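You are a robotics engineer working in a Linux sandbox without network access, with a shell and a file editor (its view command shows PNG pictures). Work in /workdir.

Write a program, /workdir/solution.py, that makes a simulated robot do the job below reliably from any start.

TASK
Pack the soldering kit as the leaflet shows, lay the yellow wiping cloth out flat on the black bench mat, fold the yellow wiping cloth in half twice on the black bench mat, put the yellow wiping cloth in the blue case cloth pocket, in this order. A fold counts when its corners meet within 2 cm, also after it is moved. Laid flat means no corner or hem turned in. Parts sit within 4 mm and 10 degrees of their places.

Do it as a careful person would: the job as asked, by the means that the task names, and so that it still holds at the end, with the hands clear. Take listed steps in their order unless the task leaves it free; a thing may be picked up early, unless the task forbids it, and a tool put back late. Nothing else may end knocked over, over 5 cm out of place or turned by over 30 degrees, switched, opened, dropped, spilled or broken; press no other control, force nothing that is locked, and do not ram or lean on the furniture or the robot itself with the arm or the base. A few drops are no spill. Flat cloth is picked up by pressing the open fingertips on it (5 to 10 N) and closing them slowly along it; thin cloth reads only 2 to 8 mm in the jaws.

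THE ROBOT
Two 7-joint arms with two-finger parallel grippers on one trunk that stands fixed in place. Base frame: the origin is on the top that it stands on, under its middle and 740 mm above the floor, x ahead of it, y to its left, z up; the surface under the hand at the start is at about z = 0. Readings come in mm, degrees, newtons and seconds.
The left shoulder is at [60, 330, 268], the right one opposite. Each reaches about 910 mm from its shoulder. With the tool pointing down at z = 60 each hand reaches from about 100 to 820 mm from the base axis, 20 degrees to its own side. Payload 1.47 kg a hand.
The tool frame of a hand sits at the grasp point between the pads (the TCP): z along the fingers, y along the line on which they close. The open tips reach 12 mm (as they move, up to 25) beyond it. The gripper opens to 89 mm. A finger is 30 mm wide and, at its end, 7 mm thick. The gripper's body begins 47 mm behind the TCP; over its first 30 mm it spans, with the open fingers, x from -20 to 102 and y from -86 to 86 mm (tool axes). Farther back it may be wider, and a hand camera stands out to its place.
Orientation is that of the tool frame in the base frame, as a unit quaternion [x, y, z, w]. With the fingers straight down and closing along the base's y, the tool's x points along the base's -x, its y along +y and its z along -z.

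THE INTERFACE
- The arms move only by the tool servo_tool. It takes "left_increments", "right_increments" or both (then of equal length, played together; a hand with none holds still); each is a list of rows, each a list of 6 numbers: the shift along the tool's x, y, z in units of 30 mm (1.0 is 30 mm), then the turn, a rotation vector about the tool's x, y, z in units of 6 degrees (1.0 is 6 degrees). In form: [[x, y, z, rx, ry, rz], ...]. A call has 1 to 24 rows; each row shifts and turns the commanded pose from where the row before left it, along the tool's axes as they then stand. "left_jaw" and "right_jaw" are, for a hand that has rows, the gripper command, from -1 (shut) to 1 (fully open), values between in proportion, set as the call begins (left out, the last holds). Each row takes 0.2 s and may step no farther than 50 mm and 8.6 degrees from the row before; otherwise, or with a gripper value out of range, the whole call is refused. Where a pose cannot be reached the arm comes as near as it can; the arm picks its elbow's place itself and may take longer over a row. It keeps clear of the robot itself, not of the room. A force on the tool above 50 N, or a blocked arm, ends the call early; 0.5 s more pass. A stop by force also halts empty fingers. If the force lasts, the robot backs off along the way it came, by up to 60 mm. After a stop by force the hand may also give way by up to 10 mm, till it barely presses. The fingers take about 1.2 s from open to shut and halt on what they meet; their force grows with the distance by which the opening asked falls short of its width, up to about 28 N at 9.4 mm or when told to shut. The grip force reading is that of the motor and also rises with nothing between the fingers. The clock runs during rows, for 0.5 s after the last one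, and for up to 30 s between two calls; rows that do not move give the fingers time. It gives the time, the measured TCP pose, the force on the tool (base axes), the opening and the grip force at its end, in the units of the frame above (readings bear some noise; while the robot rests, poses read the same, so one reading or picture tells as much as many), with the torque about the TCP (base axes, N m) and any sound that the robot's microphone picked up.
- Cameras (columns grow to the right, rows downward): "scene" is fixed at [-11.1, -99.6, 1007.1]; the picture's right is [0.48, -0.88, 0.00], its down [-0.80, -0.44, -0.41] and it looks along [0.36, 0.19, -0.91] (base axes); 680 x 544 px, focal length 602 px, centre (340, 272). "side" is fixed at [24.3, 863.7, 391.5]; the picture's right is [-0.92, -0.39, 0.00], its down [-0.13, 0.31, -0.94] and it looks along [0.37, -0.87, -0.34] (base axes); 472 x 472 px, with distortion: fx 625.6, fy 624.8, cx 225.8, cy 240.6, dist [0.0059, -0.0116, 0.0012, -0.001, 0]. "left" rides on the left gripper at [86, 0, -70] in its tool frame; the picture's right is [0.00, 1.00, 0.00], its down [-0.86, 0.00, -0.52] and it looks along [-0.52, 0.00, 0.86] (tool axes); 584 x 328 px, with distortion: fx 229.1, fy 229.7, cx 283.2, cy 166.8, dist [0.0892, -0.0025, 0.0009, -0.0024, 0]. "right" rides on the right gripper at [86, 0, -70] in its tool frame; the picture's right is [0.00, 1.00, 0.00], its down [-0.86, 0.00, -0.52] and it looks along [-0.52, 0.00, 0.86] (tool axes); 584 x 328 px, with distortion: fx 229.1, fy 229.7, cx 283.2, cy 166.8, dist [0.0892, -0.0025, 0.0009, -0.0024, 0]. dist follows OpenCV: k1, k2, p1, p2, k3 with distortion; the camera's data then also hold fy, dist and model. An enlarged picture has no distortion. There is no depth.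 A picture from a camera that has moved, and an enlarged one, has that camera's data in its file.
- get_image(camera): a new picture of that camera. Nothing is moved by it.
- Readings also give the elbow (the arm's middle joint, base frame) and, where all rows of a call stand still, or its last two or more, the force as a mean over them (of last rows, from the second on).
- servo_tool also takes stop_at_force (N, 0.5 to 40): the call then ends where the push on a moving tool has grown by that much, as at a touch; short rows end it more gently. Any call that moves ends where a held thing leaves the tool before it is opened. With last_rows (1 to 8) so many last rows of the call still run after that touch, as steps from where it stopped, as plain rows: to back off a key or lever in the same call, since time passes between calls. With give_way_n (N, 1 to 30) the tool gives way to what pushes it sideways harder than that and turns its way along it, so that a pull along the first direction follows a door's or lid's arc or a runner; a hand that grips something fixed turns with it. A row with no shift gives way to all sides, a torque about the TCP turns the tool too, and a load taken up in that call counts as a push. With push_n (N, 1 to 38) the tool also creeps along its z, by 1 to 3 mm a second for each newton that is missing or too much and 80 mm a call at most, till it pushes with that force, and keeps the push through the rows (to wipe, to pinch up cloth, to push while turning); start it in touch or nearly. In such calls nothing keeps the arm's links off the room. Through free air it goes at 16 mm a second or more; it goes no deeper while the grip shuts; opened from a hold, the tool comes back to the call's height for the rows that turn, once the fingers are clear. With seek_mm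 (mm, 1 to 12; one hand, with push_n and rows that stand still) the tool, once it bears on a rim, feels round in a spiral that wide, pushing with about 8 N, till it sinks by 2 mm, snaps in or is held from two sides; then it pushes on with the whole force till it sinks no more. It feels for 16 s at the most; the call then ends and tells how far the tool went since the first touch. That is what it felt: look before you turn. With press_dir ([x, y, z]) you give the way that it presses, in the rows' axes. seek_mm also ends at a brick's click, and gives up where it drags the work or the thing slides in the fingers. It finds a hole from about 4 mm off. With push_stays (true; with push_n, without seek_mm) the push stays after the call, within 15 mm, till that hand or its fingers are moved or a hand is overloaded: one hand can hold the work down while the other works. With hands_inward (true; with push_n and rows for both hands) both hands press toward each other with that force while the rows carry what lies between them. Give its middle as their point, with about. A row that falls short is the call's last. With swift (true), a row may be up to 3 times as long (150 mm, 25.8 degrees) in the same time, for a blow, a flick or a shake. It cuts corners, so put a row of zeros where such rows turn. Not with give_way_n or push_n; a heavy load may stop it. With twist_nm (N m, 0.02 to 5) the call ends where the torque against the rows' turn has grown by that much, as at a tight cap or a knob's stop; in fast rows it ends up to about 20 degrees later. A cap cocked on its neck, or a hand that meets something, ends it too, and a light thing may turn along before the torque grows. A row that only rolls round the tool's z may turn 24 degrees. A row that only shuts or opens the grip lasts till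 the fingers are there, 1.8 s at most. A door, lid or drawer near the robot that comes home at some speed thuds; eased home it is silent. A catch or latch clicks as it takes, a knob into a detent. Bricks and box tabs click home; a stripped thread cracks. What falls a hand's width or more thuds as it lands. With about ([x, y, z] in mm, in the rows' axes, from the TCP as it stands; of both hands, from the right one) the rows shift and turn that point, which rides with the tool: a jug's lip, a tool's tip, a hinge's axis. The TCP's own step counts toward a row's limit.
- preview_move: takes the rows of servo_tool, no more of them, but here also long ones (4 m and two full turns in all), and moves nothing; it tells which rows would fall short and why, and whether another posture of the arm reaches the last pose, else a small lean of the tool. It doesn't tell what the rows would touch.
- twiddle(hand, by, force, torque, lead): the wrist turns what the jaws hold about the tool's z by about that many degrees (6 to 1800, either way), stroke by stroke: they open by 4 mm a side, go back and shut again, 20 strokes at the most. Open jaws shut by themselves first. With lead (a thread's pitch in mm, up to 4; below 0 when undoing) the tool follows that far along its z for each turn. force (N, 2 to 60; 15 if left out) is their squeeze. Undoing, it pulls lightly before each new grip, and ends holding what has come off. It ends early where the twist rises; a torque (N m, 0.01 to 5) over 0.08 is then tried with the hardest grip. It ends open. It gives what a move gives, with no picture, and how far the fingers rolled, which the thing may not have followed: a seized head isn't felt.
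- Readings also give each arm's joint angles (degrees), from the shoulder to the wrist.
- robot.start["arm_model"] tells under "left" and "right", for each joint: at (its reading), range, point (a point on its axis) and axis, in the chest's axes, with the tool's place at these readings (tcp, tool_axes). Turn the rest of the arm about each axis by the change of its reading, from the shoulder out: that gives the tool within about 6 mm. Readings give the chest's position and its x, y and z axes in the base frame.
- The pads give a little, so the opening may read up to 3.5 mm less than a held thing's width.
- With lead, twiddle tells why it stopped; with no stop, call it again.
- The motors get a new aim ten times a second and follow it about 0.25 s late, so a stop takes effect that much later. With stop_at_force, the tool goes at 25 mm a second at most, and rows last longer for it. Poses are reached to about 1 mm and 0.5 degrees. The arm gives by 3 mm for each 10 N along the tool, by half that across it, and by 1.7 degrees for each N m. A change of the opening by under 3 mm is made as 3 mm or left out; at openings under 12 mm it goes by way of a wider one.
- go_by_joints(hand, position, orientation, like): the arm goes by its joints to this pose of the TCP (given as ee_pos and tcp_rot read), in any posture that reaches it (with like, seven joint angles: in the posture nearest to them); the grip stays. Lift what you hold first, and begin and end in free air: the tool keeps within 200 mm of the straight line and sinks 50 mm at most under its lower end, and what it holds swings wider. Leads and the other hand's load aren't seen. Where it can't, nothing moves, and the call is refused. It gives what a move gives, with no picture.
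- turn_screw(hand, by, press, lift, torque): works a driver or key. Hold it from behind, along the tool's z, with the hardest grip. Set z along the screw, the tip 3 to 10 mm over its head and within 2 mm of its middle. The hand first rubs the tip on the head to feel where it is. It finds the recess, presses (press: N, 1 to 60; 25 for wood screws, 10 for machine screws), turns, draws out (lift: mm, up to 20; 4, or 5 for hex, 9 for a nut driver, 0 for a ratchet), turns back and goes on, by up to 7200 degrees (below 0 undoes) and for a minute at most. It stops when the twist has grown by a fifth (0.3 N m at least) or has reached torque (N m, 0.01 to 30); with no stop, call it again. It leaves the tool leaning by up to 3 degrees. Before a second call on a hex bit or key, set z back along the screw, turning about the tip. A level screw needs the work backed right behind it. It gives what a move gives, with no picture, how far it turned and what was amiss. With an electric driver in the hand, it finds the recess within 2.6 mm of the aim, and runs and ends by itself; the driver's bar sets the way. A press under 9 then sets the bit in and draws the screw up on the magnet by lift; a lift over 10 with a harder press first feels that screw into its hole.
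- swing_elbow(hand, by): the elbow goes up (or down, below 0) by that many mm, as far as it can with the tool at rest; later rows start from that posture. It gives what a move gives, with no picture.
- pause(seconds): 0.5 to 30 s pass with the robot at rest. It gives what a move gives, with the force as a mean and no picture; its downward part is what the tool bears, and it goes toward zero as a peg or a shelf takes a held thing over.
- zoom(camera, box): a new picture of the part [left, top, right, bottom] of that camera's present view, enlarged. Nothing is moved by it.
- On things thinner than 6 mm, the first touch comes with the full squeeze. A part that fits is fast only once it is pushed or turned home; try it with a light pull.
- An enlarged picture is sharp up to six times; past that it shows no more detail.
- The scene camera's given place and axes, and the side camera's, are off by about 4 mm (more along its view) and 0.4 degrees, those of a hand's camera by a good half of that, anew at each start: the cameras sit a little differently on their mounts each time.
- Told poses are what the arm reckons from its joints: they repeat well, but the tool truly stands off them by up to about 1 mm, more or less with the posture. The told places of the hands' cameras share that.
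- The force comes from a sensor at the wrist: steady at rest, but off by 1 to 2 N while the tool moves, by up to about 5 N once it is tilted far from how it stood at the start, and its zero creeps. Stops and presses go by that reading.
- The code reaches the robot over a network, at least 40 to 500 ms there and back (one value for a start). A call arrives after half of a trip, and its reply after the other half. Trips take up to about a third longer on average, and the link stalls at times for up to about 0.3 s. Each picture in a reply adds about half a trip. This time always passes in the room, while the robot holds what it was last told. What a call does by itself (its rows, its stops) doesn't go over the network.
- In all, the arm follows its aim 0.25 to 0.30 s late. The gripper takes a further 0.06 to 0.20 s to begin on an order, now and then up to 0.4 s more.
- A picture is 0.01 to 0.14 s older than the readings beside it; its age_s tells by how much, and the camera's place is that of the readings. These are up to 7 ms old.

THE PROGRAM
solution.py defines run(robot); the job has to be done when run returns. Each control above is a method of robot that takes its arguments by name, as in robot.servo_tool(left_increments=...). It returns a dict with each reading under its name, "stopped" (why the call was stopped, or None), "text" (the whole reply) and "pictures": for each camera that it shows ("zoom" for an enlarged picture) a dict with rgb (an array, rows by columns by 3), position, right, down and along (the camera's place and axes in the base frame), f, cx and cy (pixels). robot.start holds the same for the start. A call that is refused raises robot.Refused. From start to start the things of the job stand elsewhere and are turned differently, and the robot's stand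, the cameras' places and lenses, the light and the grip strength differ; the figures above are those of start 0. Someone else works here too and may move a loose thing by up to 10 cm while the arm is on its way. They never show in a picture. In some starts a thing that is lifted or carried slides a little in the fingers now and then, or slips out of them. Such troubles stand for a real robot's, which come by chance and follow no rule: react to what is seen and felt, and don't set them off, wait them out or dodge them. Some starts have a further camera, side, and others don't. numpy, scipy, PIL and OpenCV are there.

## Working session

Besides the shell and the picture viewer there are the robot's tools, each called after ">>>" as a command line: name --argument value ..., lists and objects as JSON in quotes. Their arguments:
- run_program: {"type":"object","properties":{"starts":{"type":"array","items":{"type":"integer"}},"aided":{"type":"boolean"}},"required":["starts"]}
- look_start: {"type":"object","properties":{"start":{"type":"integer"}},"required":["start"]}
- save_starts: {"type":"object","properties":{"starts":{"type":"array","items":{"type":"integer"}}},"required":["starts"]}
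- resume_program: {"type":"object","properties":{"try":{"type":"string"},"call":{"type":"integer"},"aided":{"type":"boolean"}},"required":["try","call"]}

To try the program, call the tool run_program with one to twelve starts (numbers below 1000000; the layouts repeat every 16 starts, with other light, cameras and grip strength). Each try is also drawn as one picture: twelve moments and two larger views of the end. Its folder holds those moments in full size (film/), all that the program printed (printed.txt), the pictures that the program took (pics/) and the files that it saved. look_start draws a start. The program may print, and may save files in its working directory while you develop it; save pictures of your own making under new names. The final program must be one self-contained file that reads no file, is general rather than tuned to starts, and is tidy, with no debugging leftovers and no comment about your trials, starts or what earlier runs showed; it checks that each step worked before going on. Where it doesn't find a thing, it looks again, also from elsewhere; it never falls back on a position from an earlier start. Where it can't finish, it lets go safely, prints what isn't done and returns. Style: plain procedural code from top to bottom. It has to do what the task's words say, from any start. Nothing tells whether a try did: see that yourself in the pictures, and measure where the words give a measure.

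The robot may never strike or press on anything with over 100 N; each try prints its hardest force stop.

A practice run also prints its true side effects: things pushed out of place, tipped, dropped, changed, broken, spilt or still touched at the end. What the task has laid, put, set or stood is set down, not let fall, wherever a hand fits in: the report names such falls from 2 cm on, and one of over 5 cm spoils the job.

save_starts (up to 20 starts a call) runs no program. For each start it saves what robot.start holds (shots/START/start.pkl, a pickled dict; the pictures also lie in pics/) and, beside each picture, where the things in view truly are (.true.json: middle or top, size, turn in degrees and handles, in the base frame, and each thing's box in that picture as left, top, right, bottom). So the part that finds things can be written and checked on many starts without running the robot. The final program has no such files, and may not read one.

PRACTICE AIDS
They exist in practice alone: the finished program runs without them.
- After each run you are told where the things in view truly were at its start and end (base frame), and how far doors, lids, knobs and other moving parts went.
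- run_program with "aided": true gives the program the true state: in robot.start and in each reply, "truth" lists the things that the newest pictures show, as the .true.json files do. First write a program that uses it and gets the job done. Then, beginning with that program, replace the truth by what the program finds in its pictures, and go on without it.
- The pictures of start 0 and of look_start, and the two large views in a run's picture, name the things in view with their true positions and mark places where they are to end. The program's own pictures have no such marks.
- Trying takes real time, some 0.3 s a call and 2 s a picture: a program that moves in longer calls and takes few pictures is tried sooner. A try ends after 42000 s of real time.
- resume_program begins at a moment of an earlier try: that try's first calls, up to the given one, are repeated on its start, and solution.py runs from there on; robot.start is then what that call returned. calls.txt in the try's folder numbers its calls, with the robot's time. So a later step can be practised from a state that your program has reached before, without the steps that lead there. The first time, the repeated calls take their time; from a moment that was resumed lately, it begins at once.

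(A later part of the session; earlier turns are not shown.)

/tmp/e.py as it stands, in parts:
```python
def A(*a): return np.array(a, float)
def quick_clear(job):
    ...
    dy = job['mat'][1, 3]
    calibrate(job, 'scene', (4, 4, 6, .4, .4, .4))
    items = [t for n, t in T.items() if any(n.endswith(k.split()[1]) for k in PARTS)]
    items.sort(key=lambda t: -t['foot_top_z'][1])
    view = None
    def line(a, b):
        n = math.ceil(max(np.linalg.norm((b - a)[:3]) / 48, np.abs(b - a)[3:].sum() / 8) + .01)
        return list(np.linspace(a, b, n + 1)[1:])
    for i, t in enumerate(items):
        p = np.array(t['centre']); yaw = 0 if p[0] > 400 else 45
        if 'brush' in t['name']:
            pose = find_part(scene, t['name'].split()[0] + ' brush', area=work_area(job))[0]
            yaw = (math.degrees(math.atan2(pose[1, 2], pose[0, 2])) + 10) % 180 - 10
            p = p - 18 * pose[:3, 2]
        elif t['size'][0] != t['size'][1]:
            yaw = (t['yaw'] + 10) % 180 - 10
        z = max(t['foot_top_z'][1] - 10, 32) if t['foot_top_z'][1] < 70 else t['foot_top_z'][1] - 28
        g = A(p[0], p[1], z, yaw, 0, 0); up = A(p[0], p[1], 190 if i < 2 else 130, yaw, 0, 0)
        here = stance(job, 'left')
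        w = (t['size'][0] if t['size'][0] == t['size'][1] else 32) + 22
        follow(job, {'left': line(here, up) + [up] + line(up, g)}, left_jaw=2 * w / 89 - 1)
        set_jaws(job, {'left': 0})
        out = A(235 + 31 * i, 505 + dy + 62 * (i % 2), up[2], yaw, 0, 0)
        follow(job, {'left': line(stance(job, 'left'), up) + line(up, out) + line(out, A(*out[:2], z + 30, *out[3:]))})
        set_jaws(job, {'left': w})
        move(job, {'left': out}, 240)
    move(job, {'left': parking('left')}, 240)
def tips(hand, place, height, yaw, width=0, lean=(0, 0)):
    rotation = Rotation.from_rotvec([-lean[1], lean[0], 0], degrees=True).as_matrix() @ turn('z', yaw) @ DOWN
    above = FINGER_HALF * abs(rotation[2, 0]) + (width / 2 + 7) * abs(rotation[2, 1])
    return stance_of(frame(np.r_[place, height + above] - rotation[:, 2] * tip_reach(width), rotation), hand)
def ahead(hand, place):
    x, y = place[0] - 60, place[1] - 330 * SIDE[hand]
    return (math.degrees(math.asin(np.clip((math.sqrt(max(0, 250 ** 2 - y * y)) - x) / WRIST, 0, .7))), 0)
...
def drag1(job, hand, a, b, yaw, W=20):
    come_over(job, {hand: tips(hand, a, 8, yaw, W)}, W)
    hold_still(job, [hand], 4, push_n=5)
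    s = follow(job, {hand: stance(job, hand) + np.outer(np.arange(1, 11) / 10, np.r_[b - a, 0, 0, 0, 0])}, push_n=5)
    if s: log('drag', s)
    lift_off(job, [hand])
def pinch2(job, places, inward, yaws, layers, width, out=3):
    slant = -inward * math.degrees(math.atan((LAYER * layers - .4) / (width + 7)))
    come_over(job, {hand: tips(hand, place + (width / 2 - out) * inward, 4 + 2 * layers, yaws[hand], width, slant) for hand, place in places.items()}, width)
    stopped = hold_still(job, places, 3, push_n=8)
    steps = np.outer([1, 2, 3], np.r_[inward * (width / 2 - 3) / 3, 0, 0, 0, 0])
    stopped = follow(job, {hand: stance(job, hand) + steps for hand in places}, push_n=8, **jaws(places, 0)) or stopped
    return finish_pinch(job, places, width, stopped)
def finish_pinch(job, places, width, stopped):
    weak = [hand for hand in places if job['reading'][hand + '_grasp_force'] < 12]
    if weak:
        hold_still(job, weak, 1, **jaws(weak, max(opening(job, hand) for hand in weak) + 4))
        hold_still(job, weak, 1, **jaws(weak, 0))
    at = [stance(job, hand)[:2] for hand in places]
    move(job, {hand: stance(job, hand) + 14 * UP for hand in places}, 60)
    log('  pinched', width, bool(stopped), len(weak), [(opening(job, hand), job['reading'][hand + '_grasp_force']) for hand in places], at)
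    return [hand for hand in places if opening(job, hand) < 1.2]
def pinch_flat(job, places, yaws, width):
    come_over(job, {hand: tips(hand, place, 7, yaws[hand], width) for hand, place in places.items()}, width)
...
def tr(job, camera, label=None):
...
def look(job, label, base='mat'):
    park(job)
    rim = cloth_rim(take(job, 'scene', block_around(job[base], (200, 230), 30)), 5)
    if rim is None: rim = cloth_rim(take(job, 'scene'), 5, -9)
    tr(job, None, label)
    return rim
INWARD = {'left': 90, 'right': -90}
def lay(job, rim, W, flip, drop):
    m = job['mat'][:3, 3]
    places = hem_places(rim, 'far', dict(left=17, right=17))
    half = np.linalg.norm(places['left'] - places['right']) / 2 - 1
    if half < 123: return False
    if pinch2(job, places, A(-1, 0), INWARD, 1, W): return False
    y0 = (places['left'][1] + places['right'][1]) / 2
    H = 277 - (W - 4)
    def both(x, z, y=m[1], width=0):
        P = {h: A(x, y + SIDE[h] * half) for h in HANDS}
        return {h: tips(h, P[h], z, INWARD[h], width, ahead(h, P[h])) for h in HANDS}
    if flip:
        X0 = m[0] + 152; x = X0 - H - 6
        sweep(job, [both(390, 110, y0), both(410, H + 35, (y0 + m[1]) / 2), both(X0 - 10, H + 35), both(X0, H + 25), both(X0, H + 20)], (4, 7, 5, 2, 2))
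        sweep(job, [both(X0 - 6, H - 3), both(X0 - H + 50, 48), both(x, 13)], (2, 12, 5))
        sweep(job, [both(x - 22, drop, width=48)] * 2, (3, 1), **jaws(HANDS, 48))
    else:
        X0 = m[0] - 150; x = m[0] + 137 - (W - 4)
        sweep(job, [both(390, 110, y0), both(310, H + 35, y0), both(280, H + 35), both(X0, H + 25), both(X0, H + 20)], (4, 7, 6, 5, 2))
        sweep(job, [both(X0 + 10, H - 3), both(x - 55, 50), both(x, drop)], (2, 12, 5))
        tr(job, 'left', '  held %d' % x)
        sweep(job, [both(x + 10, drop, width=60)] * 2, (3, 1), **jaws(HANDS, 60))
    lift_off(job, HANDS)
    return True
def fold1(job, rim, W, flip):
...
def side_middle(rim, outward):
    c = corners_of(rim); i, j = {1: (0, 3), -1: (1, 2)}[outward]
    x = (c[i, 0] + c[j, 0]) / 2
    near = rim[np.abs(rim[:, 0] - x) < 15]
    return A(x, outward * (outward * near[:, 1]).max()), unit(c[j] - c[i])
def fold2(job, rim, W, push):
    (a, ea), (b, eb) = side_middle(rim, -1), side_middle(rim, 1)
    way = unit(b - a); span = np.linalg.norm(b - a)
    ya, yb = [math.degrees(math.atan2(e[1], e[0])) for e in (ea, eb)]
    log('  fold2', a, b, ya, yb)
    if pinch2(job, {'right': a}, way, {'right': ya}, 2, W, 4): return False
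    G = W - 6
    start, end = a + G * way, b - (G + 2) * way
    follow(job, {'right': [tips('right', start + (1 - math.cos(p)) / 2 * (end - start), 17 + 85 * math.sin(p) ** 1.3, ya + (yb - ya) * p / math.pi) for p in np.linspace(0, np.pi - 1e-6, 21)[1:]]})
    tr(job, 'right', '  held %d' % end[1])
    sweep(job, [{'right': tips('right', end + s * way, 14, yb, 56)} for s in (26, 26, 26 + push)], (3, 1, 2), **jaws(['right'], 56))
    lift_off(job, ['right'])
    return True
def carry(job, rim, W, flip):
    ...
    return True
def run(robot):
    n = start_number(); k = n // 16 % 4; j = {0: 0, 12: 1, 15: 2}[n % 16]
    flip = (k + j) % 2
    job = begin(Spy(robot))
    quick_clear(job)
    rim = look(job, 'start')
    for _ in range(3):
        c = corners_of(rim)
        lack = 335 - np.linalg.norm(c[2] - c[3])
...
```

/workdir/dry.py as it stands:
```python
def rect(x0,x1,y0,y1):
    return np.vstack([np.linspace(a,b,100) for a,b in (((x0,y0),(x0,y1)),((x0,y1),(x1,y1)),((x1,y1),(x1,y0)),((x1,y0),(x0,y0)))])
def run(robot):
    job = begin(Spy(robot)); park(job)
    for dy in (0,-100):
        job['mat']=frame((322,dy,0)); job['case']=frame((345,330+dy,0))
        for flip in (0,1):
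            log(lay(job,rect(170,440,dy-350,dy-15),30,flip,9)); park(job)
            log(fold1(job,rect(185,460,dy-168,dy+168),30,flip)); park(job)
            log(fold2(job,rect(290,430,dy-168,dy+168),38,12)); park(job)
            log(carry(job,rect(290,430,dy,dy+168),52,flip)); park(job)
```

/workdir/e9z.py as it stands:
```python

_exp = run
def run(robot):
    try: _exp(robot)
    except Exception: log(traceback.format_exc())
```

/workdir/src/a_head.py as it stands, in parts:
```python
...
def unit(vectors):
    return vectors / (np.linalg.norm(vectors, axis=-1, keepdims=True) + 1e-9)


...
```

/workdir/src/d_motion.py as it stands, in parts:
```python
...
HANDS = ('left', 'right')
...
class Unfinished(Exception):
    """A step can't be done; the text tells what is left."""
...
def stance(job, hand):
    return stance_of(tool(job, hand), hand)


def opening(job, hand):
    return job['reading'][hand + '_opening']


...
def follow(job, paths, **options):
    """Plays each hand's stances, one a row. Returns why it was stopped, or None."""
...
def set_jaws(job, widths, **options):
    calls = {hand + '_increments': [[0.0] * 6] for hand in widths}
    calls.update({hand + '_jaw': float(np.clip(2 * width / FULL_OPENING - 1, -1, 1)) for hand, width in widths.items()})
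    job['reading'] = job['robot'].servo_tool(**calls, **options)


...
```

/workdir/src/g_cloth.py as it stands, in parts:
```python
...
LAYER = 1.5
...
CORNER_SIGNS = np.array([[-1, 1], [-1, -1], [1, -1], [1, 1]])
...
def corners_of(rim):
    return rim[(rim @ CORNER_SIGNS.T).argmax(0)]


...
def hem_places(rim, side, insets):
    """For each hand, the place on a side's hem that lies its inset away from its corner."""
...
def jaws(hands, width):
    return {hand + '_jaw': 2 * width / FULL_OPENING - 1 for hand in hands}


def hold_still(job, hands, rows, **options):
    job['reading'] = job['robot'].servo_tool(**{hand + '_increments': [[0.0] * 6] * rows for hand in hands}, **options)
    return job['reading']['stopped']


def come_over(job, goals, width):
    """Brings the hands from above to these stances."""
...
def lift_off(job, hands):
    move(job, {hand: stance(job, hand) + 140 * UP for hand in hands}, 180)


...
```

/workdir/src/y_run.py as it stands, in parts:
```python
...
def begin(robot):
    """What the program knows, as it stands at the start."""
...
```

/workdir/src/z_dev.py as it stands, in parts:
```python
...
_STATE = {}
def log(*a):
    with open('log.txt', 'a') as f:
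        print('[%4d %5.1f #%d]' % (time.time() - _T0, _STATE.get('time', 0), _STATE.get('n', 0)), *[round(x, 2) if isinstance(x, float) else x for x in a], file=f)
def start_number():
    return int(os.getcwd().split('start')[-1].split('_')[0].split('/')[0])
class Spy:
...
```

```bash
cd /workdir && python3 - <<'E'
import re
s=open('qc.py').read()
s=s.replace("""    for i, t in enumerate(items):
""","""    def todo():
        for t in items:
            yield {u['name']: u for u in _STATE['last'].get('truth') or []}.get(t['name'], t)
        for u in _STATE['last'].get('truth') or []:
            if u['name'] in [t['name'] for t in items] and u['centre'][1] < dy + 215 and _STATE['last']['time'] > 100: yield u
    for i, t in enumerate(todo()):
        i = i if i < 9 else i - 1
""").replace("z + 30, *out","z + 44, *out").replace("A(235 + 31 * i, 505 + dy + 62 * (i % 2)","A(235 + 33 * i, 500 + dy + 58 * (i % 2)")
open('qc.py','w').write(s)
s=open('e12.py').read()
a=s.index('def pinch2'); b=s.index('def finish_pinch')
s=s[:a]+'''def hem_at(rim, first, second, inset):
    i, j = (rim @ CORNER_SIGNS.T).argmax(0)[[first, second]]
    ring = np.roll(rim, -i, 0); j = (j - i) % len(rim)
    side = ring[:j + 1] if j < len(rim) / 2 else np.r_[ring[:1], ring[:j - 1:-1]]
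    if inset is None: inset = np.linalg.norm(side[-1] - side[0]) / 2
    near = side[np.abs(np.linalg.norm(side - side[0], axis=1) - inset) < 14]
    place = near.mean(0)
    inward = np.linalg.svd(near - place)[2][1]
    return place, inward * np.sign(inward @ (rim.mean(0) - place))
def yaw_across(way, nominal):
    return (math.degrees(math.atan2(-way[0], way[1])) - nominal + 90) % 180 - 90 + nominal
def let_go(job, hands):
    set_jaws(job, {h: 50 for h in hands}); lift_off(job, hands)
def pinch2(job, hems, yaws, layers, width, out=4):
    slant = -math.degrees(math.atan((LAYER * layers - .4) / (width + 7)))
    come_over(job, {hand: tips(hand, place + (width / 2 - out) * inward, 4 + 2 * layers, yaw_across(inward, yaws[hand]), width, slant * inward) for hand, (place, inward) in hems.items()}, width)
    stopped = hold_still(job, hems, 3, push_n=8)
    stopped = follow(job, {hand: stance(job, hand) + np.outer([1, 2, 3], np.r_[inward * (width / 2 - 3) / 3, 0, 0, 0, 0]) for hand, (_, inward) in hems.items()}, push_n=8, **jaws(hems, 0)) or stopped
    return finish_pinch(job, hems, width, stopped)
'''+s[b:]
s=s.replace("""    return [hand for hand in places if opening(job, hand) < 1.2]
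""","""    failed = [hand for hand in places if opening(job, hand) < 1.2]
    if failed:
        tr(job, failed[0]); let_go(job, list(places))
    return failed
""")
s=s.replace("""    places = hem_places(rim, 'far', dict(left=17, right=17))
    half =""","""    hems = dict(left=hem_at(rim, 3, 2, 18), right=hem_at(rim, 2, 3, 18))
    places = {h: hems[h][0] for h in HANDS}
    half =""").replace("pinch2(job, places, A(-1, 0), INWARD, 1, W)","pinch2(job, hems, INWARD, 1, W)").replace("H = 277 - (W - 4)","H = 248").replace("x = m[0] + 137 - (W - 4)","x = m[0] + 137 - 28")
s=s.replace("""    (a, ea), (b, eb) = side_middle(rim, -1), side_middle(rim, 1)
    way = unit(b - a); span = np.linalg.norm(b - a)
    ya, yb = [math.degrees(math.atan2(e[1], e[0])) for e in (ea, eb)]
""","""    (a, ea), (b, eb) = hem_at(rim, 1, 2, None), hem_at(rim, 0, 3, None)
    way = unit(b - a); span = np.linalg.norm(b - a)
    c = corners_of(rim)
    ya, yb = [math.degrees(math.atan2(e[1], e[0])) for e in (c[2] - c[1], c[3] - c[0])]
    ea = A(-math.sin(math.radians(ya)), math.cos(math.radians(ya)))
""").replace("pinch2(job, {'right': a}, way, {'right': ya}, 2, W, 4)","pinch2(job, {'right': (a, ea)}, {'right': 0}, 2, W, 5)").replace("""    G = W - 6
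    start, end = a + G * way, b - (G + 2) * way""","""    start, end = a + (W - 8) * way, b - 30 * way""")
s=s.replace("""    (a, ea), (b, eb) = side_middle(rim, -1), side_middle(rim, 1)
    L = b[1] - a[1]; ya = math.degrees(math.atan2(ea[1], ea[0]))
    log('  carry', a, b, ya)
    if pinch2(job, {'left': a}, A(0, 1), {'left': ya}, 4, W, 5): return False""","""    (a, ea), (b, eb) = hem_at(rim, 1, 2, None), hem_at(rim, 0, 3, None)
    L = b[1] - a[1]
    log('  carry', a, b, ea)
    if pinch2(job, {'left': (a, ea)}, {'left': 0}, 4, W, 6): return False""")
a=s.index('def run(robot)')
s=s[:a]+'''def stage(job, rim, label, act, base='mat'):
    for extra in (0, 7, -3):
        if act(rim, extra): return look(job, label + ' extra %d' % extra, base)
        rim = look(job, 'FAILED')
    raise Unfinished('stage')
def run(robot):
    n = start_number(); k = n // 16 % 4; j = {0: 0, 12: 1, 15: 2}[n % 16]
    flip = (k + j) % 2
    job = begin(Spy(robot))
    quick_clear(job)
    rim = look(job, 'start')
    for _ in range(3):
        c = corners_of(rim)
        lack = 335 - np.linalg.norm(c[2] - c[3])
        if lack < 12: break
        a = hem_places(rim, 'left', dict(left=21, right=21))['left']
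        drag1(job, 'right', a - [0, 5], a + [(-15, 0)[k // 2], lack + (15, 5)[k % 2]], 0, 0)
        rim = look(job, 'dragged %d' % k)
    drop = (7.5, 11, 15)[j] if flip else (9, 16, 26)[j]
    W = 36 + 3 * (k % 2)
    rim = stage(job, rim, 'LAID W %d flip %d drop %d' % (W, flip, drop), lambda r, e: lay(job, r, W + e, flip, drop))
    if k == 2 and flip:
        p = corners_of(rim)[1] + [9, 16]
        come_over(job, {'right': tips('right', p, 12, -90, 0, ahead('right', p))}, 0)
        hold_still(job, ['right'], 6, push_n=10); lift_off(job, ['right'])
        rim = look(job, 'IRONED')
    W = (33, 37, 41)[(j + k) % 3]
    rim = stage(job, rim, 'FOLD1 W %d' % W, lambda r, e: fold1(job, r, W + e, flip))
    W = (38, 42, 46)[(j + 2 * k) % 3]
    rim = stage(job, rim, 'FOLD2 W %d push %d' % (W, k % 2), lambda r, e: fold2(job, r, W + e, 12 * (k % 2)))
    W = (48, 56, 64)[j]
    stage(job, rim, 'CARRIED W %d flip %d' % (W, k // 2 == 0), lambda r, e: carry(job, r, W + e, k // 2 == 0), 'case')
'''
open('e13.py','w').write(s)
E
cat qc.py e13.py dry.py e9z.py > /tmp/e.py; ./build.sh /tmp/e.py; python3 mock.py 0; grep -c True /tmp/mock/x_start0/log.txt; grep -A8 -e Trace -e OFF /tmp/mock/x_start0/log.txt | head -30; grep -e pinched -e fold2 -e carry /tmp/mock/x_start0/log.txt | head -6
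cat qc.py e13.py e9z.py > /tmp/e.py; ./build.sh /tmp/e.py;  python3 mock.py 0 31; grep -A8 -e Trace -e OFF /tmp/mock/x_start0/log.txt | head -30
```

```text
0 ok, sim 460
16
[   0  14.6 #10]   pinched 30 False 2 [(2.3, 0.1), (2.3, 0.0)] [array([417.7, -33.6]), array([ 417.7, -331.4])]
[   0  45.8 #29]   pinched 30 False 2 [(2.3, 0.1), (2.3, 0.0)] [array([322.5, 149. ]), array([ 322.5, -149. ])]
[   0  63.3 #39]   fold2 [ 360. -168.] [360. 168.] 0.0 0.0
[   0  74.0 #48]   pinched 38 False 1 [(2.3, 0.0)] [array([ 360. , -139.4])]
[   0  87.9 #54]   carry [360.   0.] [360. 168.] [0. 1.]
[   0  99.2 #63]   pinched 52 False 1 [(2.3, 0.1)] [array([360. ,  40.9])]
0 ok, sim 145
31 ok, sim 148
[   6 144.7 #87] Traceback (most recent call last):
  File "solution.py", line 1672, in run
    try: _exp(robot)
         ~~~~^^^^^^^
  File "solution.py", line 1657, in run
    rim = stage(job, rim, 'LAID W %d flip %d drop %d' % (W, flip, drop), lambda r, e: lay(job, r, W + e, flip, drop))
  File "solution.py", line 1641, in stage
    raise Unfinished('stage')
Unfinished: stage
```

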